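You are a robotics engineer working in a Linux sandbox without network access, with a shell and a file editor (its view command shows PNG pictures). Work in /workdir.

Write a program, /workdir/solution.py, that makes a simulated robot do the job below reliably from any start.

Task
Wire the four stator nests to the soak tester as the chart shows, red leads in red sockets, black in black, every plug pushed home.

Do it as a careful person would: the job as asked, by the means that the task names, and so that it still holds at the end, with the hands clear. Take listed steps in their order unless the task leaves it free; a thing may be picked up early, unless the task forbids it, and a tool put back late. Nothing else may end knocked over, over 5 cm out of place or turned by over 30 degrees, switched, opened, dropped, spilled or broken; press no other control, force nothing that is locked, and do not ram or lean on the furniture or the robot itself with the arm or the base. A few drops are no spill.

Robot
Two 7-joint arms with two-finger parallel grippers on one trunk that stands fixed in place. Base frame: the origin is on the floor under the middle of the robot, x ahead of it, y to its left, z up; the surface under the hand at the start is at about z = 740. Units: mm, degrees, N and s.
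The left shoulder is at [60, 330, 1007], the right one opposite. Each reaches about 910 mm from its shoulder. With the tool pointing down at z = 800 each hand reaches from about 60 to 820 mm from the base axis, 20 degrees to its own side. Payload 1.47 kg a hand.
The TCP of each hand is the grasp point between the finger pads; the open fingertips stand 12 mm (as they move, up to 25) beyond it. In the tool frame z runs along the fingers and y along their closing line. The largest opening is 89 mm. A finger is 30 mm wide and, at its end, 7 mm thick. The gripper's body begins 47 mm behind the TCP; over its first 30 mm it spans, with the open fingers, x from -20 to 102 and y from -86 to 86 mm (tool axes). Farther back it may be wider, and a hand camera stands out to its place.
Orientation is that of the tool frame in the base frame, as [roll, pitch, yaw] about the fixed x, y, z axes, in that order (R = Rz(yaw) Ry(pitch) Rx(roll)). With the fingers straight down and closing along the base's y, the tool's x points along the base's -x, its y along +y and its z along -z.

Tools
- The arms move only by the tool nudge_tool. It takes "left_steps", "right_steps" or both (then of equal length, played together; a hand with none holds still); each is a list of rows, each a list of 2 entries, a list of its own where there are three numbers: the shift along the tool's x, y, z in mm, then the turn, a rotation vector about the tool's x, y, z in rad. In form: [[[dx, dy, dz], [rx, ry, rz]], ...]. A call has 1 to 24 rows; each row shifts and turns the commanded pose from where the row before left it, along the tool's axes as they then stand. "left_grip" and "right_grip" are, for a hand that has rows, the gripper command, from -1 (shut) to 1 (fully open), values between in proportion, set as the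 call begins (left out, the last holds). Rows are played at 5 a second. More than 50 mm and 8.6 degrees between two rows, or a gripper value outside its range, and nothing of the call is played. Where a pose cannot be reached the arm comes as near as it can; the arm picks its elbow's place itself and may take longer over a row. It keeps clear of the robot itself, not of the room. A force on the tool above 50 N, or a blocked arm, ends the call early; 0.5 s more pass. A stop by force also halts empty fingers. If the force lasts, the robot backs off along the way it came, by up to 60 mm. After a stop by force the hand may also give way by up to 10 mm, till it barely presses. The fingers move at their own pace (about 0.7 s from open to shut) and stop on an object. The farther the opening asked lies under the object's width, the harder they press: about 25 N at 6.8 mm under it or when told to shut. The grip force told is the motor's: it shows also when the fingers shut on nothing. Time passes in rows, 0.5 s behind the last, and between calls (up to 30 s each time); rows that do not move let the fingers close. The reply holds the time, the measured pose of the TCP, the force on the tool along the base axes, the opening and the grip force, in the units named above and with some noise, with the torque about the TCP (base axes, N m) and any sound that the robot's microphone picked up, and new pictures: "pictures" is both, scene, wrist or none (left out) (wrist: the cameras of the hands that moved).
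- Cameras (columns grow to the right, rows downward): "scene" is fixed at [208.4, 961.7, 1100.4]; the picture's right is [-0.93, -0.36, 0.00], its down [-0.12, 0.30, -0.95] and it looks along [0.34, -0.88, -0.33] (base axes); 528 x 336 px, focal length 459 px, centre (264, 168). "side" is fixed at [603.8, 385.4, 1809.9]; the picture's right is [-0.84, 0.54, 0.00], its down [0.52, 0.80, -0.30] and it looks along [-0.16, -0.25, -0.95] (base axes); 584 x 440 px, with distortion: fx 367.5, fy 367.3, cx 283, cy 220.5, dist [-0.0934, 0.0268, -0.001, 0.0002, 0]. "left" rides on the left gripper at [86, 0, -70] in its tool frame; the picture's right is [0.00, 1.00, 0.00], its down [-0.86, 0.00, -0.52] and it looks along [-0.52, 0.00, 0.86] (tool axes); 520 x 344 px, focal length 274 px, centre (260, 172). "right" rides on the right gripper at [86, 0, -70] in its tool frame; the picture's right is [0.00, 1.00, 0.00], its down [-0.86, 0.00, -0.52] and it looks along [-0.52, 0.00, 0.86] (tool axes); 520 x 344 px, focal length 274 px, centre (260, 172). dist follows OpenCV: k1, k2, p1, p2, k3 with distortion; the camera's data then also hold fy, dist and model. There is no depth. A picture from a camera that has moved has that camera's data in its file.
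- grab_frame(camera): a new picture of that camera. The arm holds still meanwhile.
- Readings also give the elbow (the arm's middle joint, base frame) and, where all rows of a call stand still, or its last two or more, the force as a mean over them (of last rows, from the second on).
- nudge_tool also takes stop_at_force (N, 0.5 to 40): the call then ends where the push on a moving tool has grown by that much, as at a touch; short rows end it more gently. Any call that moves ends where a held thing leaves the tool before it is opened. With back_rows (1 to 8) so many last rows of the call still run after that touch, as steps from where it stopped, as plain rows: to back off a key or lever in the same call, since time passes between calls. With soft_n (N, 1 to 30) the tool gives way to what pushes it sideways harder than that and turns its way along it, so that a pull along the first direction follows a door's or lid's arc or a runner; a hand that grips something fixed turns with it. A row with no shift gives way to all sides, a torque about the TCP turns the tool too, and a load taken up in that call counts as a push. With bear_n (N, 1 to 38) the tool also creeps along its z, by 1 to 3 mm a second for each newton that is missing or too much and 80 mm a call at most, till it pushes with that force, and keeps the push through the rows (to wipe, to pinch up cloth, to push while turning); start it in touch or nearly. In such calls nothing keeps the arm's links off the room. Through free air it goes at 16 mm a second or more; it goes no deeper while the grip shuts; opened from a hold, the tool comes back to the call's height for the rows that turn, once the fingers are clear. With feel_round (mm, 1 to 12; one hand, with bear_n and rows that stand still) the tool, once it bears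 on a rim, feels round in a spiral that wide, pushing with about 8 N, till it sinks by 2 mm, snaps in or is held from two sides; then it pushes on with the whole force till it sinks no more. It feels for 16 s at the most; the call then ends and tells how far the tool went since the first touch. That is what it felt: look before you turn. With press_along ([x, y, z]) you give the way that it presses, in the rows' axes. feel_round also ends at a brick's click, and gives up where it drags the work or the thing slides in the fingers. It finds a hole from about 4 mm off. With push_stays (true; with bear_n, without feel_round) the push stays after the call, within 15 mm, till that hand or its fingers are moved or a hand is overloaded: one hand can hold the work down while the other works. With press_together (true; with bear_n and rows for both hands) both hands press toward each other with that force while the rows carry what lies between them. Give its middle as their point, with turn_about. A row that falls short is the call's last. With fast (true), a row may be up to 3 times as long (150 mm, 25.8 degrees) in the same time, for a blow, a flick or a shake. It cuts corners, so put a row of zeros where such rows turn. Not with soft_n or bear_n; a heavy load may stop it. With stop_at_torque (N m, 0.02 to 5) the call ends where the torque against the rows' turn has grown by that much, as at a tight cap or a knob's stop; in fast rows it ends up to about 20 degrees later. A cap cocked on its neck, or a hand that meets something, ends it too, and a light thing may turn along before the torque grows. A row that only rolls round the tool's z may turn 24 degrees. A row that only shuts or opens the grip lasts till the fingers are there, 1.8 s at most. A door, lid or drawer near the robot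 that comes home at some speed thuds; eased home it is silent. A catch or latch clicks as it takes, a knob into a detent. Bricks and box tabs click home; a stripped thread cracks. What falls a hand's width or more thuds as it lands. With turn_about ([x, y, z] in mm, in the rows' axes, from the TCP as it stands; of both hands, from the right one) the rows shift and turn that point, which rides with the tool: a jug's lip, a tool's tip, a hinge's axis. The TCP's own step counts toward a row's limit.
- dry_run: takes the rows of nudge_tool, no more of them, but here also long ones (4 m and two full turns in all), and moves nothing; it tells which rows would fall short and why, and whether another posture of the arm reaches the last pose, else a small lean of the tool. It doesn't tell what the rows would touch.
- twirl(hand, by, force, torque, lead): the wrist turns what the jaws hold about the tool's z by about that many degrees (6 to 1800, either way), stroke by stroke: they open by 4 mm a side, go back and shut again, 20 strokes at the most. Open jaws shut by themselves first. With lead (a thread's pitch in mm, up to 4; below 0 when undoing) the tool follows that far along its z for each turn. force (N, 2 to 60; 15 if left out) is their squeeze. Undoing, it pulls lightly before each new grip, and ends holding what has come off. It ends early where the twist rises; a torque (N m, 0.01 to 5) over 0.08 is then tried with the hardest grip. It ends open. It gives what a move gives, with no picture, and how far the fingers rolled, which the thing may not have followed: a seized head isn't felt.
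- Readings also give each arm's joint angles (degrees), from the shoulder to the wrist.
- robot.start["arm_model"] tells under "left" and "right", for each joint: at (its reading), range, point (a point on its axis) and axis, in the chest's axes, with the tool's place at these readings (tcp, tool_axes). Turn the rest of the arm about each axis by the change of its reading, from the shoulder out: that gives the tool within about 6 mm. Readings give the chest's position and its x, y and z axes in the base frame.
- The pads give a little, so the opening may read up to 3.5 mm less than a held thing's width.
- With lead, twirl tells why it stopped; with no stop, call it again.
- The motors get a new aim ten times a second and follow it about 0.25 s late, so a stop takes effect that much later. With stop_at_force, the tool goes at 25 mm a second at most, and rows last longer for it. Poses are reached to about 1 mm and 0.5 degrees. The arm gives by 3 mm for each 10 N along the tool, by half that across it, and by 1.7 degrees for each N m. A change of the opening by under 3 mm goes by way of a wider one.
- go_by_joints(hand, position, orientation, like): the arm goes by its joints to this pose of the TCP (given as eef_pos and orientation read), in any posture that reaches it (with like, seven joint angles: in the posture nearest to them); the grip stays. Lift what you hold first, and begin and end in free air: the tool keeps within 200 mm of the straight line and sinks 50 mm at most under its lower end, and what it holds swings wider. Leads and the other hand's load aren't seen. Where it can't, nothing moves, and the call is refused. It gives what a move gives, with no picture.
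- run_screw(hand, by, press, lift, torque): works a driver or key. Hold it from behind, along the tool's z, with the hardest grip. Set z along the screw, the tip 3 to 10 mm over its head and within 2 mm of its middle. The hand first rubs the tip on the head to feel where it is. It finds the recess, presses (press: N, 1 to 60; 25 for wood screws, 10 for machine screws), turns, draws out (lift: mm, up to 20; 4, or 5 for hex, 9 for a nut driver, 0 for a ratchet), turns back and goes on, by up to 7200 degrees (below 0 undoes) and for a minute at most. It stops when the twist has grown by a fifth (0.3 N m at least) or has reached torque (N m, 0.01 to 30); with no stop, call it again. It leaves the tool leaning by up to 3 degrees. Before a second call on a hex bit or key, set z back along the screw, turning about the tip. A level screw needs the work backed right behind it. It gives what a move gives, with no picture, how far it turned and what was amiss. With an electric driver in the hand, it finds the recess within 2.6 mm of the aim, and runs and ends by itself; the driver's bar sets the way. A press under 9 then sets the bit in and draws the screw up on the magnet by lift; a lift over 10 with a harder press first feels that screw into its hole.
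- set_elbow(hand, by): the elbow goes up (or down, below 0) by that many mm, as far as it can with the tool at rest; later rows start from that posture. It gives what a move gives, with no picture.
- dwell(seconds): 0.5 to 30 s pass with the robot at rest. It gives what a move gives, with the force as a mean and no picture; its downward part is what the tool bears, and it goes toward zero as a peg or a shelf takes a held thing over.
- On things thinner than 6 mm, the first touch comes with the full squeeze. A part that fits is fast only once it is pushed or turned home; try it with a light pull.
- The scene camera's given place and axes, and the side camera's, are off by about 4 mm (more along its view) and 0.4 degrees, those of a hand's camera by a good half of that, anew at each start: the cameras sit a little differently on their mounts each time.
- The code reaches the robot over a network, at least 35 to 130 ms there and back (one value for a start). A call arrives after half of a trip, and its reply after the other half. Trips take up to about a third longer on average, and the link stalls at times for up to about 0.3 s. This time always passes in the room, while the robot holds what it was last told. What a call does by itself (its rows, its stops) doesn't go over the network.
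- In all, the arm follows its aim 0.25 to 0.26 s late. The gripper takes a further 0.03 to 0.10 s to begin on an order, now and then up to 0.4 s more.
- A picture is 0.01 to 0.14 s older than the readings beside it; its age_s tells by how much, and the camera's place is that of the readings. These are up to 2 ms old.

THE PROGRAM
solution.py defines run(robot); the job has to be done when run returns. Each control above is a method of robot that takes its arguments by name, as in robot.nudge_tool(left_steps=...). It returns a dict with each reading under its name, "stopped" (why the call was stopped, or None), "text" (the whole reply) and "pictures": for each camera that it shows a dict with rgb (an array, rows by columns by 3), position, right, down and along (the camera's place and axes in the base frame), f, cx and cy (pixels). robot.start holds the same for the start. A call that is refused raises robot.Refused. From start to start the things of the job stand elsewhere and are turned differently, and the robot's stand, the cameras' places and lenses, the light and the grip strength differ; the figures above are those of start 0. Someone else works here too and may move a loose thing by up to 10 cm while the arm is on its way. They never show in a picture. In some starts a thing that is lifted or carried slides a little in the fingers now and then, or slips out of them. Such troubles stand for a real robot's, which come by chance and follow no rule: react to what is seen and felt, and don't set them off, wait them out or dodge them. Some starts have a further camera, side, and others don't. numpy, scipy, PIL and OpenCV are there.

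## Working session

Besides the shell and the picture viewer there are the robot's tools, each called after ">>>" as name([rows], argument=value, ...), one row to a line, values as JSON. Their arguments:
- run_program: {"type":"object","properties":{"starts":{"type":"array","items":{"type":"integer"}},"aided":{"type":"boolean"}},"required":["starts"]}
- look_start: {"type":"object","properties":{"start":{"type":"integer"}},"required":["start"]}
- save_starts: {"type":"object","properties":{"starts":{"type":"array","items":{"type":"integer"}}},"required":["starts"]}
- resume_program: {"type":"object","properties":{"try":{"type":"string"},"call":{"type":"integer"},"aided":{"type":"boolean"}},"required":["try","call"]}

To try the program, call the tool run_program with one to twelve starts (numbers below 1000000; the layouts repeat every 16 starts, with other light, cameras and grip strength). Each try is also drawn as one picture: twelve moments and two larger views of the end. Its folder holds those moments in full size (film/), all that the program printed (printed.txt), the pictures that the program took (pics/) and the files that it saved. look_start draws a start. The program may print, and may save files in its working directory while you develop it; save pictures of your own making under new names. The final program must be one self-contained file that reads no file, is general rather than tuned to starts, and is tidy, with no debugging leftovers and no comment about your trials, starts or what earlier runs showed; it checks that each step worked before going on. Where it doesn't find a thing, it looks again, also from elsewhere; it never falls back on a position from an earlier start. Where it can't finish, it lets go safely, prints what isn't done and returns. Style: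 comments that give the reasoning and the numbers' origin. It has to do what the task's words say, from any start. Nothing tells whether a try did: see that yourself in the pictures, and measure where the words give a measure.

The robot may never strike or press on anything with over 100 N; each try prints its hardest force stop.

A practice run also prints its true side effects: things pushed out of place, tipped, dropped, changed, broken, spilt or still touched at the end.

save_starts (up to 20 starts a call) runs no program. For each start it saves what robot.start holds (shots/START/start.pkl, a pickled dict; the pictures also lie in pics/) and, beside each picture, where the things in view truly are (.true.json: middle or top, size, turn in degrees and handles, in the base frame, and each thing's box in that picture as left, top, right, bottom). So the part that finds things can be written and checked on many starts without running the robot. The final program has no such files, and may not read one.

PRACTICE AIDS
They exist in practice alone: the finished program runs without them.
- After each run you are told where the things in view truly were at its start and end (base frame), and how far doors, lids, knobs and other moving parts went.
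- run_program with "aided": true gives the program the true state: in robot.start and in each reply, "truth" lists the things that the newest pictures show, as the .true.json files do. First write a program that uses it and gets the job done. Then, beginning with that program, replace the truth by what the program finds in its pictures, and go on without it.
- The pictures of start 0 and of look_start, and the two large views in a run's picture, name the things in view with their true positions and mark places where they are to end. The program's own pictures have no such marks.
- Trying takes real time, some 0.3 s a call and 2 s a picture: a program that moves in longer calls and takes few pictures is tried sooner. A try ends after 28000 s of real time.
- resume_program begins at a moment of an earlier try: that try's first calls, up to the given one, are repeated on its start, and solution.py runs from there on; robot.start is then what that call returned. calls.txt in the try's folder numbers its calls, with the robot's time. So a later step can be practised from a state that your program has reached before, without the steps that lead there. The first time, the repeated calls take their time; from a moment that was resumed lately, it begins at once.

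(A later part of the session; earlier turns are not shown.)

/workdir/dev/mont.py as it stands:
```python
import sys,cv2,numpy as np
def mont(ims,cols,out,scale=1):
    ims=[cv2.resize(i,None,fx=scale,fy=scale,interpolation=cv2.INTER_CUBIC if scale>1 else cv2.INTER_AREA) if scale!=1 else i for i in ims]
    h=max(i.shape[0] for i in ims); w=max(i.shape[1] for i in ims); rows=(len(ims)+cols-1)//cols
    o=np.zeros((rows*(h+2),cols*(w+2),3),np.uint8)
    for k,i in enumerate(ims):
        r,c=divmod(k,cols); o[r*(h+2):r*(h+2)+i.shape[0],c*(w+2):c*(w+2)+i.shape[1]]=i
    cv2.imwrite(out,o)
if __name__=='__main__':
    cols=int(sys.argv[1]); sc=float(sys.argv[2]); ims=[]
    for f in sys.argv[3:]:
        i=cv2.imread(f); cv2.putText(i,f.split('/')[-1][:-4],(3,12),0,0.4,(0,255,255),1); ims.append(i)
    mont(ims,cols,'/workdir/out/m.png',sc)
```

```bash
cd /workdir && cat src/d_scene.py src/e_plan.py
```

```text
# ---------------------------------------------------------- what is around

RED, BLACK, METAL = 0, 1, 2   # the first two are also the parity of their sockets' columns


def table_blue(view):
    """The bench mat's blueness in this picture, whatever the camera's colour cast."""
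    blue = blueness(view.rgb)[view.clear > 0]
    return max(float(np.percentile(blue, 80)), 0.12)


class Ground:
    """Heights over the bench: the boxes, whatever else stands there, and the plugs put in."""

    def __init__(self, bench):
        self.bench = bench
        self.grid = Grid.around(bench.middle, np.array([480, 820]), 4.0)
        self.fixed = bench.heights(self.grid.xy)
        self.things = np.zeros(self.grid.shape)
        self.table = np.ones(self.grid.shape, bool)
        self.standing = set()   # (row, column) of the sockets that hold a plug
        self._update()

    def _update(self):
        self.heights = np.maximum(self.fixed, self.things)
        for socket in self.standing:
            near = np.linalg.norm(self.grid.xy - self.bench.sockets[socket][:2], axis=2) < PLUG_RADIUS + 1
            self.heights[near] = BOX_HEIGHT + BARREL + RELIEF
        arches = self.heights + 25 * (self.heights == BOX_HEIGHT + BARREL + RELIEF)   # a cord rises from its plug
        self.grown = {margin: cv2.dilate(heights, disc(margin // 4))
                      for margin, heights in ((4, self.heights), (8, self.heights), (16, arches))}

    def note(self, socket, filled):
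        (self.standing.add if filled else self.standing.discard)(socket)
        self._update()

    def carve(self, views):
        """Whatever hides the blue mat in all views is a thing; it ends, at the most,
        at the height where a line of sight passes over it and meets the mat."""
        mats = [(blueness(v.rgb) > 0.55 * table_blue(v)).astype(np.float32) for v in views]
        sure = [cv2.erode(mat, disc(1)) for mat in mats]

        def free(points, masks):
            looks = [view.at(points, mask) for view, mask in zip(views, masks)]
            return np.any([(value > 0.9) & seen for value, seen in looks], axis=0)

        mat = free(self.grid.points(self.bench.floor), mats).astype(np.uint8)
        outline = cv2.convexHull(cv2.findNonZero(cv2.morphologyEx(mat, cv2.MORPH_OPEN, disc(3))))
        self.table = cv2.fillConvexPoly(np.zeros_like(mat), outline, 1) > 0
        ahead, left = self.bench.local(self.grid.xy)
        boxes = (np.abs(left) < self.bench.end + 50) & (np.abs(ahead - 38) < 170)
        hidden = cv2.morphologyEx((self.table & (mat == 0) & ~boxes).astype(np.uint8), cv2.MORPH_OPEN, disc(1))
        hidden = ndimage.binary_fill_holes(hidden).astype(np.uint8)
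        hidden = cv2.morphologyEx(hidden, cv2.MORPH_OPEN, disc(5)) > 0   # leads make no patch 44 across
        hidden = cv2.dilate(hidden.astype(np.uint8), disc(3)).astype(bool) & (mat == 0) & ~boxes | hidden
        self.things = np.zeros(self.grid.shape)
        for height in range(10, 360, 10):
            self.things[hidden] = height
            if height >= 190:   # only the chart behind the nests is taken to be taller
                hidden &= ahead > self.bench.row + 140
            if hidden.any():
                hidden[hidden] = ~free(self.grid.points(self.bench.floor + height)[hidden], sure)
        self._update()

    def room(self, points, margin):
        """Height of the points over what is under them or within the margin beside."""
        index = np.rint((points[..., :2] - self.grid.low) / self.grid.cell).astype(int)
        index = np.clip(index, 0, np.array(self.grid.shape) - 1)
        return points[..., 2] - self.bench.floor - self.grown[margin][index[..., 0], index[..., 1]]

    def shade(self, view, grid):
        """Cells of a grid on the bench that something hides from the view."""
        xy, eye = grid.xy[::3, ::3], view.placed()[0] - self.bench.floor * UP
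        hidden = np.zeros(xy.shape[:2], bool)
        for level in (8, 18, 29, 40, 54, 67, 81, 120, 160):
            share = min((level - PLUG_RADIUS) / (eye[2] - PLUG_RADIUS), 1)
            hidden |= self.grid.sample(self.heights, xy + share * (eye[:2] - xy), order=0) > level
        return np.kron(hidden, np.ones((3, 3), bool))[:grid.shape[0], :grid.shape[1]]


class Plug:
    """A lying plug: the middle of its barrel and the heading of its pin."""

    def __init__(self, colour, middle, yaw):
        self.colour, self.middle, self.yaw = colour, np.asarray(middle), wrap(yaw)
        self.score = 0.0                        # how well the pictures show it
        self.partner, self.cord = None, None    # the lead's other plug, and the way there
        self.wired = 0.0                        # evidence that its cord leads to a socket instead

    def point(self, along, across=0.0):
        along, across = np.asarray(along)[..., None], np.asarray(across)[..., None]
        return self.middle + along * heading(self.yaw) + across * heading(self.yaw + 90)

    def matches(self, other, distance, angle):
        return np.linalg.norm(self.middle - other.middle) < distance and abs(wrap(self.yaw - other.yaw)) < angle

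    def overlaps(self, other):
        apart = other.middle - self.middle
        return abs(apart @ heading(self.yaw)) < 24 and abs(apart @ heading(self.yaw + 90)) < 9


def plug_pattern():
    """Places (along, across) round a barrel's middle, and two sets of weights for its colour.
    The first counts it where only a barrel reaches and on the cord, and against it all round
    those; the second tells how lopsided the barrel is, as a bare cord would fill one side."""
    along, across = np.mgrid[-42:43, -12:13].astype(float)
    side = np.abs(across)
    barrel, tail, pin = np.abs(along) < 14, along < -14, (along > 14) & (along < 26)
    rim = barrel & (side > 2) & (side < 6)
    parts = ((rim, 0.75),
             (barrel & (side > 7), -0.4),
             (tail & (side < 2), 0.25),
             (tail & (along > -30) & (side > 3) & (side < 8), -0.3),
             (pin & (side > 2) & (side < 8), -0.3),
             ((along > 29) & (side < 4), -0.25))
    weights = sum(weight * part / part.sum() for part, weight in parts)
    return along, across, np.stack([weights, 0.75 * rim * np.sign(across) / rim.sum()])


class Survey:
    """Maps, from above, of how much each millimetre looks like a red or a black lead."""

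    ALONG, ACROSS, WEIGHTS = plug_pattern()

    def __init__(self, ground, views, middle, half):
        self.ground, self.views = ground, views
        self.grid = grid = Grid.around(middle, np.asarray(half), 1.0)
        self.level = ground.bench.floor + PLUG_RADIUS
        taken = ((ground.things > 0) | (ground.fixed > 0) | ~ground.table).astype(np.uint8)
        self.open = ground.grid.sample(cv2.dilate(taken, disc(1)), grid.xy, order=0) == 0
        maps, seen = map(np.array, zip(*[self._look(view) for view in views]))
        near = np.array([np.linalg.norm(grid.points(self.level) - view.placed()[0], axis=2) ** -2
                         for view in views]) * seen
        self.seen = seen.any(0)
        self.mean = ((maps * near[:, None]).sum(0) / (near.sum(0) + 1e-12)).astype(np.float32)
        self.most = maps.max(0)
        self.leads = np.maximum(self.mean[RED], self.mean[BLACK])

    def _look(self, view):
        rgb, seen = view.at(self.grid.points(self.level))
        seen &= self.open & ~self.ground.shade(view, self.grid)
        usual = np.median(rgb[seen], axis=0) if seen.any() else 0
        around = cv2.medianBlur(np.where(seen[..., None], rgb, usual).astype(np.uint8), 41).astype(np.float32)
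        light = rgb[..., 2] / (around[..., 2] + 1)
        tint = blueness(rgb) / np.maximum(blueness(around), 0.4 * table_blue(view))
        black = ramp(light, 1.1, 0.85) * ramp(tint, 0.8, 0.35)   # shadows are as dark, but stay blue
        red = redness(rgb) * ramp(-blueness(rgb), 0.0, 0.3)
        fringe = cv2.dilate(red, disc(2))   # red and blue blur into a dark grey
        metal = ramp(rgb[..., 1] / (around[..., 1] + 1), 1.15, 1.7) * (1 - red)
        return np.stack([red, black * (1 - fringe), metal]) * seen, seen

    def _score(self, pose, colour):
        plug = Plug(colour, [*pose[:2], self.level], pose[2])
        values = self.grid.sample(self.mean[colour], plug.point(self.ALONG, self.ACROSS))
        match, lopsided = (self.WEIGHTS * values).sum((1, 2))
        return match - abs(lopsided)

    def _glint(self, plug):
        """Of the bare pin: it tells a plug's front from its back, and a plug from a shadow."""
        points = plug.point(np.arange(16, 27)[:, None], np.arange(-2, 3))
        return self.grid.sample(self.mean[METAL], points).max(1).mean()

    def plugs(self, colour, least=0.5):
        """The plugs of a colour, best first: sought every 2 mm and 15 degrees, then fitted."""
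        coarse = cv2.blur(self.mean[colour], (3, 3))[::2, ::2]
        offsets = 2.0 * np.moveaxis(np.indices((45, 45)) - 22, 0, -1)
        yaws, scores = np.arange(-180.0, 180.0, 15.0), []
        for yaw in yaws:
            index = [offsets @ heading(yaw)[:2] - self.ALONG[0, 0], offsets @ heading(yaw + 90)[:2] - self.ACROSS[0, 0]]
            match, lopsided = (cv2.filter2D(coarse, -1, 4 * ndimage.map_coordinates(w, index, order=1))
                               for w in self.WEIGHTS)
            scores.append(match - np.abs(lopsided))
        scores = np.array(scores)
        best, found = scores.max(0), []
        for i, j in zip(*np.nonzero((best > least - 0.15) & (best == ndimage.maximum_filter(best, 5)))):
            first = np.append(self.grid.xy[2 * i, 2 * j], yaws[scores[:, i, j].argmax()])
            simplex = first + np.vstack([np.zeros(3), np.diag([1.5, 1.5, 6.0])])
            fit = minimize(lambda pose: -self._score(pose, colour), first, method="Nelder-Mead",
                           options=dict(initial_simplex=simplex, xatol=0.1, fatol=1))
            for pose in (fit.x, fit.x + [0, 0, 180]):
                plug = Plug(colour, [*pose[:2], self.level], pose[2])
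                plug.score = 0.75 * self._score(pose, colour) + 0.25 * self._glint(plug)
                found.append(plug)
        plugs = []
        for plug in sorted(found, key=lambda p: -p.score):
            if plug.score > least and not any(p.overlaps(plug) for p in plugs):
                plugs.append(plug)
        return plugs

    def busy(self, plug):
        """How much of other leads, or of anything but mat, lies round each place."""
        others = np.maximum(self.leads, ~self.open).astype(np.float32)
        lines = [p.point([-BARREL, BARREL])[:, :2] for p in (plug, plug.partner) if p] + [plug.cord]
        cells = [np.rint((line - self.grid.low)[:, ::-1]).astype(np.int32) for line in lines if line is not None]
        return cv2.blur(cv2.polylines(others, cells, False, 0, 17), (45, 45))

    def follow(self, plug, ends):
        """Follow a plug's cord, keeping the 400 likeliest ways at each step of 4 mm.
        For each end (point, heading of the cord or None, least length) this gives
        the mean evidence along the best way there, and that way."""
        own, other = self.most[plug.colour], self.most[1 - plug.colour]
        # What is hidden, or crossed by the other colour, speaks neither for nor against.
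        own = cv2.GaussianBlur(ramp(own, 0.1, 0.7), (0, 0), 1.0)
        evidence = np.maximum(own, 0.45 * np.maximum(cv2.dilate(other, disc(2)), ~self.seen))
        bends = np.radians([0, -5, 5, -11, 11, -20, 20, -32, 32])
        ways = plug.point(-BARREL / 2 - RELIEF)[None, None, :2]
        angle, total = np.radians([plug.yaw + 180]), np.zeros(1)
        best = [(0.0, None)] * len(ends)
        for step in range(1, int((CORD + 60) / 4)):
            parent = np.repeat(np.arange(len(ways)), len(bends))
            angle = (angle[:, None] + bends).ravel()
            place = ways[parent, -1] + 4 * np.c_[np.cos(angle), np.sin(angle)]
            total = (total[:, None] - 1.5 * bends ** 2).ravel() + self.grid.sample(evidence, place, outside=0.45)
            order = np.argsort(-total)
            state = np.rint(np.c_[place / 3, wrap(np.degrees(angle)) / 12][order]).astype(int) @ [1, 1 << 12, 1 << 24]
            keep = order[np.sort(np.unique(state, return_index=True)[1])[:400]]
            ways = np.concatenate([ways[parent[keep]], place[keep, None]], axis=1)
            angle, total = angle[keep], total[keep]
            for n, (end, yaw, length) in enumerate(ends):
                there = np.linalg.norm(ways[:, -1] - end[:2], axis=1) < 8
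                if yaw is not None:
                    there &= np.cos(angle - np.radians(yaw)) > 0.7
                if 4 * step >= length and there.any() and total[there][0] / step > best[n][0]:
                    best[n] = (total[there][0] / step, ways[there][0])
        return best


# ----------------------------------------------------------------- planning

LEAN = 60.0         # of the hand over the cord; its underside is then 15 over the bench
GRIP_BACK = 18.5    # of the fingers' lower corner behind the barrel's front: under 15 their other
                    # corner meets the box before the plug is home, over 22 the barrel sits askew
HOVER = 48.0        # of a pin over its socket: clear of the standing plugs' 38
ENTRY = 100.0       # ... where it starts straight down; the longest link's cord allows little more
HANG = 430.0        # of the TCP over the bench, for a lead to hang free from one plug


def hand_surface():
    """Points on the fingers and on the rest of the hand, in tool axes, as measured in pictures."""
    fingers = [[x, side * (inner + y), z] for x in (-15, -5, 5, 15) for side in (1, -1)
               for inner in (PLUG_RADIUS, OPENING / 2)
               for y, z in ((0, 25), (7, 25), (8, 15), (10, 5), (14, -5), (18, -15), (26, -25))]
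    knuckles = itertools.product((-8, 8), (-64, -52, 52, 64), (-33, -49, -65))
    body = [p for p in itertools.product((-38, -19, 0, 19, 38), np.linspace(-52, 52, 9), range(-45, -151, -15))
            if abs(p[0]) == 38 or abs(p[1]) == 52 or p[2] == -45]
    wrist = [46 * heading(a) + z * UP for a in range(0, 360, 20) for z in range(-165, -286, -20)]
    outline = ((-60, -80), (-60, -99), (-60, -118), (-48, -80), (96, -66), (84, -72), (72, -79),
               (102, -75), (107, -85), (58, -95), (45, -108))   # a box on the back, and the camera
    boxes = [[x, y, z] for x, z in outline for y in (-15, 0, 15)]
    return np.array(fingers, float), np.vstack([list(knuckles), body, wrist, boxes])


class Hold:
    """A plug in the fingers: its tip and the way its pin points, in tool axes."""

    def __init__(self, pose, tip, direction):
        self.tip, self.axis = (tip - pose[0]) @ pose[1], direction @ pose[1]

    def points(self):
        return self.tip - np.arange(0, PIN + BARREL + RELIEF, 8)[:, None] * self.axis

    def upright(self, yaw, tip):
        """The tool's pose with the pin straight down, its tip there and the camera toward yaw."""
        axes = tool_axes(yaw, -np.degrees(np.arctan2(self.axis[0], self.axis[2])))
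        return tip - axes @ self.tip, axes


class Grasp:
    """A way to take a lying plug. With a skew, the closing fingers turn the plug into line.
    Only the full lean gives a hold with which the plug can be put in."""

    def __init__(self, plug, lean=LEAN, skew=0.0):
        self.plug, self.lean, self.skew, self.yaw = plug, lean, skew, plug.yaw + skew
        self.opening = OPENING + abs(skew) / 4
        self.pin, axes = heading(self.yaw), tool_axes(self.yaw, lean)
        # The middle of the fingers' ends is over the same spot at every lean, their lower corner on the bench.
        ahead = BARREL / 2 - GRIP_BACK + FINGER_HALF * np.cos(np.radians(LEAN))
        ends = plug.middle + ahead * self.pin + (FINGER_HALF * abs(axes[2, 0]) - PLUG_RADIUS) * UP
        self.pose = ends - FINGER_TIP * axes[:, 2], axes
        self.hold = Hold(self.pose, plug.middle + (BARREL / 2 + PIN) * self.pin, self.pin)

    def above(self, height, back=0.0):
        return self.pose[0] + height * UP - back * self.pin, self.pose[1]

    def clutter(self, survey):
        """How much of other leads lies where the fingers come down and close, 0 to 1."""
        first, last = (-18, 2) if self.lean > 30 else (-14, 18)
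        along, across = np.mgrid[first:last, 10:int(self.opening / 2) + 9]
        beside = Plug(None, self.plug.middle, self.yaw)
        return max(survey.grid.sample(survey.leads, beside.point(along, side * across)).mean() for side in (1, -1))


class Planner:
    """Poses and ways for one hand that are within its reach and clear of the things about."""

    FINGERS, BODY = hand_surface()
    BALL = np.array([unit(p) for p in itertools.product((-1, 0, 1), repeat=3) if any(p)])

    def __init__(self, hand, ground):
        self.hand, self.ground, self.bench = hand, ground, ground.bench

    def room(self, pose, margin, points):
        return self.ground.room(pose[0] + points @ pose[1].T, margin).min()

    def arm_room(self, joints):
        """Of the wrist and the forearm, taken as balls of 60."""
        points = self.hand.arm.forward(joints)[2]
        middles = points[5] + np.array([0, 0.2, 0.4])[:, None] * (points[3] - points[5])
        return self.ground.room(middles[:, None] + 60 * self.BALL, 16).min()

    def fits(self, pose):
        """Whether the hand can work there; the fingertips may be down on a surface."""
        if self.room(pose, 8, self.BODY) < 4 or self.room(pose, 4, self.FINGERS) < -1:
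            return False
        joints = self.hand.reach(pose)
        return joints is not None and self.arm_room(joints) > 0

    def through(self, stops, hold=None):
        """The way through the stops, if it is within reach and no tighter than at its ends; else None."""
        points = np.vstack([self.FINGERS, self.BODY] + ([hold.points()] if hold else []))
        wanted = min(12, self.room(stops[0], 16, points), self.room(stops[-1], 16, points)) - 1
        legs = [leg for leg in zip(stops, stops[1:]) if np.any(leg[0][0] != leg[1][0])]
        if any(self.room(pose, 4, points) < -1 or self.room(pose, 16, points) < wanted
               for leg in legs for pose in self.hand.between(*leg, 12, 5)):
            return None
        joints = self.hand.reach(stops[0])
        joints = self.hand.joints if joints is None else joints
        for pose in (pose for leg in legs for pose in self.hand.between(*leg, 70, 20)):
            joints = self.hand.arm.solve(pose, joints)
            if joints is None or self.arm_room(joints) < 0:
                return None
        return [pose for leg in legs for pose in self.hand.between(*leg, 500, 45)]

    def route(self, start, goal, hold=None):
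        """A way to the goal: straight, or else up, over and down, as low as will do; or None."""
        way = self.through([start, goal], hold)
        for rise in (0, 35, 70, 120, 190):
            level = max(start[0][2], goal[0][2]) + rise
            way = way or self.through([start, *[(np.append(p[:2], level), a) for p, a in (start, goal)], goal], hold)
        return way

    def approach(self, grasp):
        """A way from where the hand is to a look at the plug, just past the fingertips; or None."""
        if self.fits(grasp.pose) and self.hand.reach(grasp.above(30)) is not None:
            for height, back in ((35, 45), (50, 25), (70, 0)):
                look = grasp.above(height, back)
                way = self.fits(look) and self.route(self.hand.pose, look)
                if way and self.route(look, grasp.above(15)) and self.hand.can_follow(way + [grasp.pose]):
                    return way
        return None

    def stances(self, socket, hold, best, avoid=()):
        """Headings of the camera with which the hand can push a plug home, the nearest to the best first."""
        found = []
        for twist in range(-210, 141, 10):
            yaw = self.hand.yaw(twist)
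            home, entry = (hold.upright(yaw, self.bench.sockets[socket] + h * UP) for h in (-PIN, ENTRY))
            if self.fits(home) and self.hand.reach(entry) is not None:
                # The camera had better not come down on a standing plug's cord.
                cost = abs(twist - best) / 60 + max(0.0, 8 - self.room(home, 16, self.BODY)) / 25
                found.append((cost + sum(abs(wrap(yaw - other)) < 25 for other in avoid), yaw))
        return [yaw for _, yaw in sorted(found)]

    def hanging(self, place):
        """A pose in which the held lead's other plug hangs over the place, 45 behind the TCP; or None."""
        for yaw in map(self.hand.yaw, (-100, -80, -60, -40)):
            pose = np.append(place[:2], self.bench.floor + HANG) + 45 * heading(yaw), tool_axes(yaw, LEAN)
            if self.hand.reach((pose[0] + [25, 0, 0], pose[1])) is not None:
                return pose
        return None
```

```bash
cd /workdir && cat src/f_work.py
```

```text
# ------------------------------------------------------------- the handwork

class Worker:
    """One hand's steps with a plug: take it, set it right in the fingers, put it in, pull it out."""

    CAGE = 17.0   # an opening in which a barrel is free but cannot turn away

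    def __init__(self, hand, ground):
        self.hand, self.ground, self.bench = hand, ground, ground.bench
        self.plan = Planner(hand, ground)
        self.hold = None   # of the plug in the fingers

    def go(self, goal):
        way = self.plan.route(self.hand.pose, goal, self.hold)
        if not way:
            raise Trouble("there is no clear way")
        self.hand.move(*way)

    def rise(self, height=240):
        """Up to where the hand is over everything on the bench, the cords' arches too."""
        place, axes = self.hand.pose
        goal = np.append(place[:2], self.bench.floor + height)
        while place[2] < goal[2] - 20 and self.hand.reach((goal, axes)) is None and goal[0] > place[0] - 120:
            goal[0] -= 15
        if place[2] < goal[2] - 20:
            self.hand.move((goal, axes))

    def check_held(self):
        if self.hand.opening < 2 * PLUG_RADIUS - 3:   # a barrel reads 12.3
            self.hold = None
            raise Trouble("the plug has slipped out of the fingers")

    def touch_down(self, grasp):
        """From 15 over the grasp down to the bench, then just off it; False if something is in the way."""
        self.hand.settle(grasp.above(15), 0.8)
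        self.hand.shift(-17 * UP, step=2.5, stop_at_force=3)
        high = self.hand.pose[0][2] - grasp.pose[0][2]
        say("touch", round(high, 1))
        self.hand.shift((0.8 + max(self.hand.force[2], 0) / 4) * UP, rest=0)
        return high < 4.5

    def take(self, grasp, way):
        """Look again from close by, for the aim and as the lead may have moved; then grip."""
        hand = self.hand
        hand.move(*way, opening=grasp.opening)
        for _ in range(2):
            close = Survey(self.ground, [hand.look()], grasp.plug.middle, (75, 75))
            same = [p for p in close.plugs(grasp.plug.colour, 0.35) if p.matches(grasp.plug, 16, 30)]
            if not same:
                raise Trouble("the plug is not where it was seen")
            say("close", same[0].middle - grasp.plug.middle, round(wrap(same[0].yaw - grasp.plug.yaw)), round(same[0].score, 2))
            turned = Grasp(same[0], grasp.lean, grasp.skew)
            grasp = turned if self.plan.fits(turned.pose) else Grasp(same[0], grasp.lean, wrap(grasp.yaw - same[0].yaw))
            self.go(grasp.above(15))
            if self.touch_down(grasp):
                return self.close_on(grasp)
            hand.shift(10 * UP, rest=0)
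            hand.move(way[-1])
        raise Trouble("a finger comes down on something")

    def close_on(self, grasp):
        """Grip and lift. At the full lean the hand first shifts along the plug till it sits right."""
        hand = self.hand
        for _ in range(4):
            hand.grip(0)
            if not 5 < hand.opening < 2 * PLUG_RADIUS + 3:
                break
            slip = self.slip(grasp) if grasp.lean == LEAN else 0.0
            if abs(slip) < 1.7 and hand.opening > 2 * PLUG_RADIUS - 2:
                place, axes = hand.pose
                tip = place + axes @ grasp.hold.tip + slip * grasp.pin
                self.hold = Hold((place, axes), np.append(tip[:2], grasp.plug.middle[2]), heading(yaw_of(axes[:, 1]) + 90))
                hand.move((place + 30 * UP, axes))
                return self.check_held()
            hand.grip(self.CAGE)
            hand.shift(slip * grasp.pin, step=5)
        raise Trouble(f"the fingers do not close well on the plug ({hand.opening:.1f} mm)")

    def slip(self, grasp):
        """How much farther than meant the plug lies out of the fingers, from its outline on the mat."""
        view, (place, axes) = self.hand.look(), self.hand.pose
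        tip = np.append((place + axes @ grasp.hold.tip)[:2], grasp.plug.middle[2])
        along, across = np.arange(-36, 24, 0.25), np.arange(-5.375, 5.5, 0.25)
        rgb, _ = view.at(Plug(None, tip, grasp.yaw).point(along[:, None], across))
        width = ramp(blueness(rgb) / table_blue(view), 0.75, 0.35).sum(1) / 4
        # The barrel's rim, seen from behind, covers 2 mm of the pin. Other things can only add width.
        outline = np.repeat([11.0, 4.5, 0.0], [40, 48, 20])
        excess = np.lib.stride_tricks.sliding_window_view(width, len(outline)) - outline
        misfit = np.maximum(0.4 * excess, -excess).mean(1)
        say("slip", along[misfit.argmin() + 88], round(float(misfit.min()), 2), round(self.hand.opening, 1))
        if misfit.min() > 1.5:
            raise Trouble("the plug cannot be made out between the fingers")
        return along[misfit.argmin() + 88]

    def set_down(self, goal, lean):
        """Lay the held plug at the goal and loosen the grip; the fingers stay round it."""
        down = Grasp(goal, lean)
        self.go(down.above(15))
        self.check_held()
        touched = self.touch_down(down)
        self.hand.grip(self.CAGE)
        self.hold = None
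        return touched

    def regrip(self, goal, lean):
        """Bring the hand to the full lean while the plug lies between the loose fingers."""
        if not self.set_down(goal, lean):
            raise Trouble("the plug cannot be laid down")
        self.hand.move(*[Grasp(goal, step).above(1.5) for step in np.linspace(lean, LEAN, 10)[1:]])
        self.hand.settle(Grasp(goal).above(0.8), 0.7)
        self.close_on(Grasp(goal))

    def put_in(self, socket, yaw, sweep):
        """From over the socket: enter, push till the plug snaps home, let go."""
        hand, hold, hole = self.hand, self.hold, self.bench.sockets[socket]

        def over(height, aside=0.0):
            return hold.upright(yaw, hole + height * UP + aside)

        sweep = socket_pixel(hand.look(), hole, 4) is None or sweep
        hand.move(over(2))
        hand.settle(over(2), 0.5)
        if sweep:   # a cord may lie across the socket: the pin circles it to push that aside
            hand.move(*[over(2, 13 * heading(yaw + a)) for a in range(0, 406, 45)], over(2))
            hand.settle(over(2), 0.5)
        self.check_held()
        for push, search in ((16, 5), (22, 8)):   # a plug snaps at about 11 N
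            reply = hand.play([hand.STILL] * 3, bear_n=push, feel_round=search, press_along=hold.axis.tolist())
            say("feel", hand.pose[0] - over(0)[0], "snap" in reply["text"], "sweep" * sweep, (reply["stopped"] or "")[28:70])
            if "snap" in reply["text"]:
                self.ground.note(socket, True)
                return self.let_go()
            hand.look()
        hand.shift(25 * UP, step=4)
        hand.move(over(ENTRY))
        raise Trouble("the plug does not snap home")

    def let_go(self):
        hand = self.hand
        hand.grip(OPENING)
        self.hold = None
        place, axes = hand.pose
        hand.move((place + 25 * UP - 15 * axes[:, 2], axes), (place + 60 * UP - 25 * axes[:, 2], axes))

    def pull_out(self, socket, best):
        """Take a plug out of its socket, held as for putting it in."""
        hand, hole = self.hand, self.bench.sockets[socket]
        hold = Grasp(Plug(None, hole, 0)).hold
        self.ground.note(socket, False)
        try:
            for yaw in self.plan.stances(socket, hold, best)[:4]:
                entry, home = (hold.upright(yaw, hole + h * UP) for h in (ENTRY, -PIN))
                self.rise()
                hand.travel((entry[0] + 80 * UP, entry[1]), OPENING)
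                hand.move((home[0] + 45 * UP, home[1]))
                hand.settle((home[0] + 45 * UP, home[1]), 0.8)
                if not hand.shift(-45 * UP, step=5, stop_at_force=6)["stopped"]:
                    hand.settle(home)
                    hand.grip(0)
                    if abs(hand.opening - 2 * PLUG_RADIUS) < 2:
                        self.hold = hold
                        hand.shift(25 * UP, step=4)
                        hand.move(entry)
                        return self.check_held()
                self.let_go()
            raise Trouble("the plug in the socket cannot be gripped")
        except Trouble:
            self.ground.note(socket, self.hold is None)
            raise
```

```bash
cd /workdir && cat src/g_job.py; cat dev/dbg.py; cat dev/off.py
```

```text
# ------------------------------------------------------------------ the job

def socket_name(socket):
    row, column = socket
    return f"{('red', 'black')[column % 2]} {('1234', 'ABCD')[row][column // 2]}"


class Side:
    """One hand's share of the links, wired with the leads that lie on its side."""

    # Places to look from, as arguments of look. The fingers hide a part of each picture.
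    NEAR = [(0, 130, 320), (0, 260, 320)]
    WIDE = [(-150, 170, 330, -110), (130, 170, 330, -70)]
    FAR = [(110, 350, 340, -90, 12), (-110, 350, 340, -90, 12)]

    def __init__(self, hand, ground, links):
        self.hand, self.ground, self.bench = hand, ground, ground.bench
        self.worker = Worker(hand, ground)
        self.plan = self.worker.plan
        # The outer socket comes first: the lead's other plug can then lie on the bench beside the boxes.
        self.links = [tuple(sorted(link, key=lambda socket: hand.side * socket[1])) for link in links]
        self.open = None      # the link whose first plug is in
        self.resting = []     # the other leads' plugs, as they lay when that link was begun
        self.missed = []      # the plugs, as they lay, with which a step failed
        self.tried = {}       # for each socket, the stances in which its plug did not go home
        self.survey = self.busy = None

    def look(self, ahead, out, height, yaw=-90, tilt=0):
        self.worker.rise()
        place = self.bench.point(ahead, self.hand.side * (self.bench.end + out), height)
        return self.hand.look_from(place, self.hand.yaw(yaw), tilt)

    def look_about(self, wide):
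        places = wide * self.WIDE + self.NEAR
        middle = self.bench.point(0, self.hand.side * (self.bench.end + 180))
        self.survey = Survey(self.ground, [self.look(*place) for place in places], middle, (350, 260))

    def plugs(self, colour):
        """The lying plugs of a colour, joined to leads by their cords and by the way
        a lead lies untouched: plugs side by side, 38 apart."""
        plugs = self.survey.plugs(colour)
        ends = [(p.point(-BARREL / 2 - RELIEF), p.yaw, CORD - 50) for p in plugs]
        if self.open is not None:
            top = self.bench.sockets[self.open[0]] + (BARREL + RELIEF) * UP
            for eye in [view.placed()[0] for view in self.survey.views]:
                ends.append((eye + (top - eye) * (eye[2] - self.survey.level) / (eye[2] - top[2]), None, 150))
        traces = [self.survey.follow(plug, ends) for plug in plugs]
        bonds = []
        for (i, a), (j, b) in itertools.combinations(enumerate(plugs), 2):
            along, across = ((b.middle - a.middle) @ heading(a.yaw + q) for q in (0, 90))
            twins = abs(wrap(a.yaw - b.yaw)) < 15 and abs(along) < 12 and abs(abs(across) - 38) < 8
            bonds.append((max(traces[i][j][0], traces[j][i][0]) + 0.6 * twins, i, j))
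        for plug, trace in zip(plugs, traces):
            plug.wired = max([evidence for evidence, _ in trace[len(plugs):]], default=0.0)
        for bond, i, j in sorted(bonds, reverse=True):
            a, b = plugs[i], plugs[j]
            if a.partner is None and b.partner is None and bond > max(0.55, a.wired, b.wired):
                a.partner, b.partner, a.cord, b.cord = b, a, traces[i][j][1], traces[j][i][1]
        return plugs

    def stance(self, link):
        """The camera's heading for both plugs of a link that leaves their cord without twist:
        across the link, on the robot's side. A twisted cord flops over the sockets."""
        return self.hand.side * yaw_of(self.bench.sockets[link[1]] - self.bench.sockets[link[0]]) - 105

    def crowded(self, places):
        return self.survey.grid.sample(self.busy, places, outside=1.0)

    def places(self, plug):
        """Free places to lay a plug where the hand fits at its full lean, the least trouble first.
        A cord springs back unless it runs straight back from the plug."""
        bench, found = self.bench, []
        anchor = plug.point(-150) if self.open is None else bench.sockets[self.open[0]]
        for ahead, out, yaw in itertools.product(range(-200, 201, 20), range(80, 261, 20), range(-135, 136, 15)):
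            goal = Plug(plug.colour, bench.point(ahead, self.hand.side * (bench.end + out), PLUG_RADIUS), yaw)
            cord = (goal.middle - anchor)[:2]
            bend = abs(wrap(goal.yaw - yaw_of(cord)))
            if self.open is None or (200 < np.linalg.norm(cord) < 270 and bend < 50):
                found.append((np.linalg.norm(goal.middle - plug.middle) / 150 + bend / 60, goal))
        crowds = self.crowded([goal.middle for _, goal in found])
        ranked = (found[i][1] for i in np.argsort([cost for cost, _ in found] + 20 * crowds))
        return (goal for goal in ranked if all(self.plan.fits(Grasp(goal).above(0, back)) for back in (10, -15)))

    def get(self, plug):
        """Take the plug so that it can be put in: at the full lean where that fits, or else
        more upright, to carry it to a better place and regrip there. False if it cannot be reached."""
        survey, self.busy = self.survey, self.survey.busy(plug)
        misses = sum(plug.matches(other, 15, 20) for other in self.missed)
        grasps = [Grasp(plug, lean, skew) for lean in (LEAN, 40, 20, 0, -25) for skew in (0, 15, -15, 30, -30, 45, -45)]
        grasps.sort(key=lambda g: (g.skew / 25) ** 2 + 10 * g.clutter(survey)
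                    + (misses % 2 * 3 if g.lean == LEAN else 1.2 + abs(g.lean - 10) / 100))
        goals = None
        for grasp in grasps:
            way = self.plan.approach(grasp)
            if way is None:
                continue
            if grasp.lean == LEAN:
                say("TAKE", plug.middle[:2].round(), round(plug.yaw), "skew", grasp.skew, "clutter", round(grasp.clutter(survey), 2))
                self.missed.append(plug)
                self.worker.take(grasp, way)
                return True
            goals = goals or list(itertools.islice(self.places(plug), 10))
            for goal in goals:
                down = Grasp(goal, grasp.lean)
                carry = self.plan.fits(down.pose) and self.plan.route(grasp.above(30), down.above(15), grasp.hold)
                if carry and self.hand.can_follow(way + [grasp.pose] + carry + [down.pose, Grasp(goal).pose]):
                    say("FETCH", plug.middle[:2].round(), round(plug.yaw), grasp.lean, grasp.skew, "to", goal.middle[:2].round(), goal.yaw)
                    self.missed.append(plug)
                    self.worker.take(grasp, way)
                    self.worker.regrip(goal, grasp.lean)
                    return True
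        return False

    def landings(self, socket):
        """Places for a lead's free plug to come down on its pin, the best first. It will then lie
        pointing away from the socket; there the mat should be free and the hand should fit."""
        hole, found = self.bench.sockets[socket], []
        for twist, distance in itertools.product(range(40, 131, 10), (225, 250)):
            yaw = self.hand.yaw(twist)
            plug = Plug(None, np.append((hole + distance * heading(yaw))[:2], self.survey.level), yaw)
            fitting = np.mean([self.plan.fits(Grasp(plug, LEAN, skew).pose) for skew in (-20, 0, 20)])
            crowd = self.crowded(plug.point([-15, -15, 20, 20], [-15, 15, -15, 15])).mean()
            found.append((15 * crowd - fitting + abs(twist - 75) / 90 + distance / 500, plug.point(30)))
        return [place for _, place in sorted(found, key=lambda landing: landing[0])]

    def carry_in(self, link, socket, ways):
        """Put the held plug in, by the first of the ways (lists of poses) that the arm can follow."""
        hand, hold, tried = self.hand, self.worker.hold, self.tried.setdefault(socket, [])
        for yaw in self.plan.stances(socket, hold, self.stance(link), tried)[:8]:
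            hover, home = (hold.upright(yaw, self.bench.sockets[socket] + h * UP) for h in (HOVER, -PIN - 5))
            for stops in ways(yaw):
                way = self.plan.through([hand.pose, *stops, hover], hold)
                if way and hand.can_follow(way + [home]):
                    say("CARRY", socket_name(socket), "psi", yaw, len(stops))
                    hand.move(*way, step=30, angle=7.5)
                    self.worker.check_held()
                    tried.append(yaw)
                    return self.worker.put_in(socket, yaw, sweep=len(tried) > 1)
        raise Trouble(f"there is no way to socket {socket_name(socket)}")

    def begin(self, link):
        """Lift the held lead clear of all others, let its free plug down on a free place, put the held one in."""
        hand, place = self.hand, self.hand.pose[0]
        for landing in self.landings(link[0]):
            hang = self.plan.hanging(landing)
            if hang is None:
                continue
            tops = (self.plan.hanging(place + share * (landing - place)) for share in (0, 0.25, 0.5, 0.75, 1))
            top = next(pose for pose in tops if pose is not None)
            way = self.plan.through([hand.pose, (place + 60 * UP, hand.pose[1]), top], self.worker.hold)
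            if way and hand.can_follow(way + [hang]):
                say("SPREAD", landing[:2].round(), round(yaw_of(landing - self.bench.sockets[link[0]])), "top", top[0].round())
                hand.move(*way)
                # Twelve rows last two swings of the hanging plug, which leaves it at rest.
                hand.move(hang, step=np.linalg.norm(hang[0] - hand.pose[0]) / 11.5)
                self.worker.check_held()
                self.carry_in(link, link[0], lambda yaw: [[]])
                self.open = link
                return
        raise Trouble("the lead cannot be lifted")

    def finish(self, link):
        """Put the held second plug in. It passes high over the first, which lifts the cord clear of all other plugs."""
        (place, axes), hold = self.hand.pose, self.worker.hold
        first, second = (self.bench.sockets[socket] for socket in link)

        def ways(yaw):
            for height, lean in itertools.product((200, 140), (20, LEAN)):
                lifted = place + 0.3 * (first - place) + 130 * UP, tool_axes(yaw_of(axes[:, 1]) + 90, lean)
                yield [(place + 50 * UP, axes), lifted,
                       hold.upright(yaw, first + height * UP), hold.upright(yaw, second + ENTRY * UP)]

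        self.carry_in(link, link[1], ways)
        self.links.remove(link)
        self.open = None

    def first_plug(self):
        plugs, tasks = [p for colour in {link[0][1] % 2 for link in self.links} for p in self.plugs(colour)], []
        for plug in plugs:
            lead = [p.point(np.arange(-24, 28, 4))[:, :2] for p in (plug, plug.partner) if p]
            lead = np.vstack(lead + ([] if plug.cord is None else [plug.cord]))
            over = self.survey.mean[1 - plug.colour] - self.survey.mean[plug.colour]
            cost = (min((self.survey.grid.sample(over, lead) > 0.4).sum(), 3) + 2 * (plug.partner is None) - plug.score
                    + 10 * Grasp(plug).clutter(self.survey) + 1.5 * (not self.plan.fits(Grasp(plug).pose))
                    + sum(plug.matches(other, 15, 20) for other in self.missed))
            for link in self.links:
                if link[0][1] % 2 == plug.colour:
                    # Leads near their socket first, which clears the mat there; the outermost sockets last.
                    way = np.linalg.norm(plug.middle - self.bench.sockets[link[0]] - 70 * self.bench.ahead)
                    tasks.append((cost + way / 100 + 0.5 * (link[0][1] in (0, 7)) - 0.5 * link[0][0], plug, link))
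        for _, plug, link in sorted(tasks, key=lambda task: task[0]):
            if self.get(plug):
                self.resting = [p for p in plugs if p is not plug and p is not plug.partner]
                return self.begin(link)
        raise Trouble("no plug that is wanted is seen within reach")

    def second_plug(self, last_resort):
        link, first = self.open, self.bench.sockets[self.open[0]]
        plugs = self.plugs(link[0][1] % 2)
        loose = [p for p in plugs if p.partner is None and np.linalg.norm(p.middle - first) < CORD + 10
                 and not any(p.matches(other, 5, 10) for other in self.resting)]
        say("loose", [(round(np.linalg.norm(p.middle - first)), round(p.score, 2), round(float(p.wired), 2)) for p in loose], "of", len(plugs))
        plug = max(loose, key=lambda p: p.wired + p.score, default=None)
        if plug is not None and sum(plug.matches(other, 15, 20) for other in self.missed) < 3 and self.get(plug):
            return self.finish(link)
        if not last_resort:
            raise Trouble("the lead's other plug is not seen within reach")
        say("PULL OUT")
        self.busy = self.survey.busy(plug or Plug(None, first, 0))
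        self.worker.pull_out(link[0], self.stance(link))
        self.open = None
        self.begin(link)

    def put_away(self):
        """After a failed step: lay a held plug down on the mat, and get the fingers clear."""
        worker = self.worker
        if worker.hold is not None and self.hand.opening > 2 * PLUG_RADIUS - 3:
            place, axes = self.hand.pose
            lean = np.degrees(np.arctan2(worker.hold.axis[2], worker.hold.axis[0]))
            first = self.bench.sockets[self.open[0]] if self.open else place
            for goal in itertools.islice(self.places(Plug(None, place, self.hand.yaw(70))), 8):
                down = Grasp(goal, lean)
                high = np.append(first[:2], self.bench.floor + 200), tool_axes(yaw_of(axes[:, 1]) + 90, 0)
                way = self.plan.through([self.hand.pose, high, down.above(130), down.above(15)], worker.hold)
                if way and self.hand.can_follow(way):
                    self.hand.move(*way[:-1])
                    worker.set_down(goal, lean)
                    break
        worker.let_go()

    def step(self, failures):
        self.look_about(wide=failures > 0)
        if self.open is None:
            self.first_plug()
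        else:
            self.second_plug(last_resort=failures > 0)

    def wire(self):
        failures = 0
        for _ in range(30):
            if not self.links or failures > 5:
                break
            try:
                self.step(failures)
                failures = 0
            except Trouble as trouble:
                failures += 1
                say("TROUBLE", trouble)
                try:
                    self.put_away()
                except Trouble as trouble:
                    say("TROUBLE again", trouble)
                    self.worker.let_go()
        self.worker.rise()
        self.hand.park()


def find_bench(hands):
    """Find the sockets, then calibrate both cameras on them."""
    views = [View(hand, hand.link.now["pictures"][hand.name]) for hand in hands]
    hands[1].park()
    rough = find_lattice(views)
    for place, tilt in (([380, 60, 1120], 42), ([430, 60, 1120], 25), ([380, -60, 1150], 50), ([400, 200, 1150], 35)):
        if rough is None:
            views.append(hands[0].look_from(place, 180, tilt))
            rough = find_lattice(views)
    if rough is None:
        raise Trouble("the tester and the nests are not found")
    lattice = np.array([*rough[:2], BENCH_Z + BOX_HEIGHT, rough[2], ROW_GAP, 0, PAIR_PITCH, PAIR_WIDTH])
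    bench, views = Bench(lattice), []
    for number, hand in enumerate(hands):
        for ahead, out, height, yaw, tilt in ((-110, 60, 270, 180, 32), (-170, 60, 170, 180, 62),
                                              (-30, -20, 180, -90, 45), (-30, 110, 240, -90, 0)):
            views.append((number, hand.look_from(bench.point(ahead, hand.side * out, height), hand.yaw(yaw), tilt)))
        hand.park()
    return Bench(adjust(hands, views, lattice)), [view for _, view in views]


def find_links(hand, bench):
    """The pairs of sockets to join, from the chart, which stands behind the nests."""
    for left, height in ((30, 260), (-110, 260), (170, 260), (30, 200), (-40, 320)):
        ports = read_chart(hand.look_from(bench.point(-50, left, height), 180, 84))
        if ports is not None:
            print("the chart says", ", ".join(f"{nest} to {port + 1}" for nest, port in zip("ABCD", ports)))
            return [((1, 2 * nest + colour), (0, 2 * port + colour))
                    for nest, port in enumerate(ports) for colour in (RED, BLACK)]
    raise Trouble("the chart cannot be read")


def run(robot):
    link = Link(robot)
    hands = [Hand(link, "left"), Hand(link, "right")]
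    bench, views = find_bench(hands)
    links = sorted(find_links(hands[0], bench), key=lambda pair: pair[0][1] + pair[1][1])
    ground = Ground(bench)
    for hand in hands:
        share = [pair for colour in (RED, BLACK) for pair in [p for p in links[::hand.side] if p[0][1] % 2 == colour][:2]]
        side = Side(hand, ground, share)
        views += [side.look(*place) for place in Side.WIDE + Side.NEAR + Side.FAR]
        ground.carve(views)
        side.wire()
        for pair in side.links:
            print("not done:", " to ".join(map(socket_name, pair)))


# ---- development only
import pickle as _pk, time as _tm
_S={'n':0,'link':None,'t0':_tm.time(),'cpu':_tm.process_time()}
RESUME=None
def say(*a):
    l=_S['link']
    print('[%d %.0f]'%(_S['n'],l.now['t'] if l else 0),*[(np.round(x,1).tolist() if isinstance(x,np.ndarray) else x) for x in a])
def _vd(v):
    d=dict(v.__dict__); d['rgb']=d['rgb'].astype(np.uint8); return d
_call=Link.call
def _c(self,control,**k):
    _S['link']=self; _S['n']+=1
    r=_call(self,control,**k)
    t=r.get('text','')
    with open('log.txt','a') as f:
        if control=='dry_run': f.write('%d dry %s\n'%(_S['n'],'ok' if 'fall short' not in t else t[:300].replace('\n',' | ')))
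        elif control!='grab_frame':
            h='right' if ('right_steps' in k or k.get('hand')=='right') else 'left'
            f.write('%d %.1f %s %s n=%d %s %s F%s w%s J%s %s\n'%(_S['n'],r['t'],control[:5],h[0],len(k.get(h+'_steps',[])),r[h+'_eef_pos'],r[h+'_orientation'],r[h+'_ft_force'],r[h+'_grip_width'],np.round(r[h+'_joint angles']).astype(int).tolist(),' | '.join(l for l in t.split('\n') if 'heard' in l or 'stopped' in l or 'reach' in l)))
    if control!='dry_run':
        for l in t.split('\n'):
            if ('heard' in l and l.strip()!='heard: snap') or 'out of reach' in l: say('!!',l[:200])
    return r
Link.call=_c
_look=Hand.look
def _l(self):
    v=_look(self); v.n=_S['n']; v.who=self.name; _pk.dump(_vd(v),open('v%04d.pkl'%_S['n'],'wb')); return v
Hand.look=_l
_hi=Hand.__init__
def _h(self,link,name):
    _hi(self,link,name); _S.setdefault('hands',{}).setdefault(name,self)
Hand.__init__=_h
_step=Side.step
def _s(self,*a):
    g=self.ground; b=g.bench; _S['bench']=b
    pl=lambda L:[(p.colour,p.middle,p.yaw) for p in L]
    st=dict(bench=b.__dict__,things=g.things.astype(np.int16),table=g.table,standing=set(g.standing),links=list(self.links),open=self.open,hand=self.hand.name,err=self.hand.camera_error.copy(),errs={k:h.camera_error.copy() for k,h in _S['hands'].items()},resting=pl(self.resting),missed=pl(self.missed),tried=self.tried,now={k:v for k,v in self.hand.link.now.items() if k not in('pictures','truth')})
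    _pk.dump(st,open('s%04d.pkl'%_S['n'],'wb'))
    return _step(self,*a)
Side.step=_s
def _load(robot,run_,n):
    st=_pk.load(open('/workdir/runs/%s/s%04d.pkl'%(run_,n),'rb')); _S['n']=n
    link=Link(robot); link.now={**st['now'],**link.now}; _S['link']=link
    hs={k:Hand(link,k) for k in('left','right')}
    for k in hs: hs[k].camera_error[:]=st['errs'][k]
    b=Bench.__new__(Bench); b.__dict__.update(st['bench']); g=Ground(b); g.things=st['things'].astype(float); g.table=st['table']; g.standing=st['standing']; g._update()
    s=Side(hs[st['hand']],g,st['links']); s.open=st['open']; s.tried=st['tried']; s.resting=[Plug(*p) for p in st['resting']]; s.missed=[Plug(*p) for p in st['missed']]
    _S['bench']=b
    return s
_run=run
def run(robot):
    try:
        if RESUME: RESUME[2](_load(robot,*RESUME[:2]))
        else: _run(robot)
    finally:
        try:
            h=_S['hands']['left']; b=_S['bench']; h.park(); _S['hands']['right'].park()
            v=h.look_from(b.point(-190,0,250),180,28); cv2.imwrite('end.png',v.rgb[::-1,::-1,::-1].astype(np.uint8))
            T=h.link.now.get('truth')
            if T:
                P=[t for t in T if t['name'].endswith(' plug')]; out=''
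                for r in (1,0):
                    for c in range(8):
                        q=[t for t in P if np.hypot(*(np.array(t['centre'][:2])-b.sockets[r,c][:2]))<5]
                        out+=' '+(q[0]['name'][0]+'%d'%(q[0]['centre'][2]-782) if q else '--')
                    out+=' |'
                print('TRUTH',out)
            h.park()
        except Exception as e: print('end',e)
        print('real %.0f s, cpu %.0f'%(_tm.time()-_S['t0'],_tm.process_time()-_S['cpu']))
import sys,glob,pickle,time; sys.path.insert(0,'/workdir/dev')
exec(''.join(open(f).read() for f in sorted(glob.glob('/workdir/src/*.py'))),globals())
from mont import mont
class _R:
    def __init__(s,n=0): s.start=pickle.load(open(f'/workdir/shots/{n}/start.pkl','rb'))
def mkhands(n=0):
    link=Link(_R(n)); return [Hand(link,'left'),Hand(link,'right')]
def mkview(d):
    v=View.__new__(View); v.__dict__.update(d); return v
def bgr(a): return np.clip(a,0,255).astype(np.uint8)[...,::-1].copy()
def top(a): return a[::-1,::-1].copy()
np.set_printoptions(suppress=True,precision=2,linewidth=200)
def loadviews(run):
    D=pickle.load(open(f'/workdir/runs/{run}/views.pkl','rb'))
    return {k:(mkview(v) if isinstance(v,dict) else [(n,mkview(w)) for n,w in v] if k=='cal' else v) for k,v in D.items()}
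def drawsurvey(S,plugs=(),maps=None):
    m=S.mean if maps is None else maps
    im=np.dstack([m[1]*255,m[1]*255,np.maximum(m[0],m[1])*255]); im[~S.seen]=(70,40,0)
    im=np.ascontiguousarray(im.astype(np.uint8)); px=lambda p:tuple(int(round(q)) for q in ((p[:2]-S.grid.low)/S.grid.cell)[::-1])
    for p in plugs:
        cv2.arrowedLine(im,px(p.middle),px(p.point(30)),(0,255,0),1)
        if p.cord is not None:
            for q in p.cord: cv2.circle(im,px(q),0,(0,255,0),-1)
    im=top(im); H,W=im.shape[:2]
    for n,p in enumerate(plugs):
        x,y=px(p.point(35)); cv2.putText(im,f'{n}:{p.score:.2f}',(W-x,H-y),0,0.4,(0,255,255),1)
    return im
def say(*a): print(*[(np.round(x,1).tolist() if isinstance(x,np.ndarray) else x) for x in a])
def lv(run,n):
    d=pickle.load(open(f'/workdir/runs/{run}/v{n:04d}.pkl','rb')); d['rgb']=d['rgb'].astype(np.float32); return mkview(d)
def vns(run): return sorted(int(f[-8:-4]) for f in glob.glob(f'/workdir/runs/{run}/v[0-9]*.pkl'))
def sns(run): return sorted(int(f[-8:-4]) for f in glob.glob(f'/workdir/runs/{run}/s[0-9]*.pkl'))
def state(run,n):
    n=max(k for k in sns(run) if k<=n); st=pickle.load(open(f'/workdir/runs/{run}/s{n:04d}.pkl','rb'))
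    b=Bench.__new__(Bench); b.__dict__.update(st['bench']); g=Ground(b); g.things=st['things'].astype(float); g.table=st['table']; g.standing=st['standing']; g._update()
    class R: start=st['now']
    h=Hand(Link(R),st['hand']); h.camera_error[:]=st['err']; h.can_follow=lambda w:True
    s=Side(h,g,st['links']); s.open=st['open']; s.n=n; s.st=st
    return s
```

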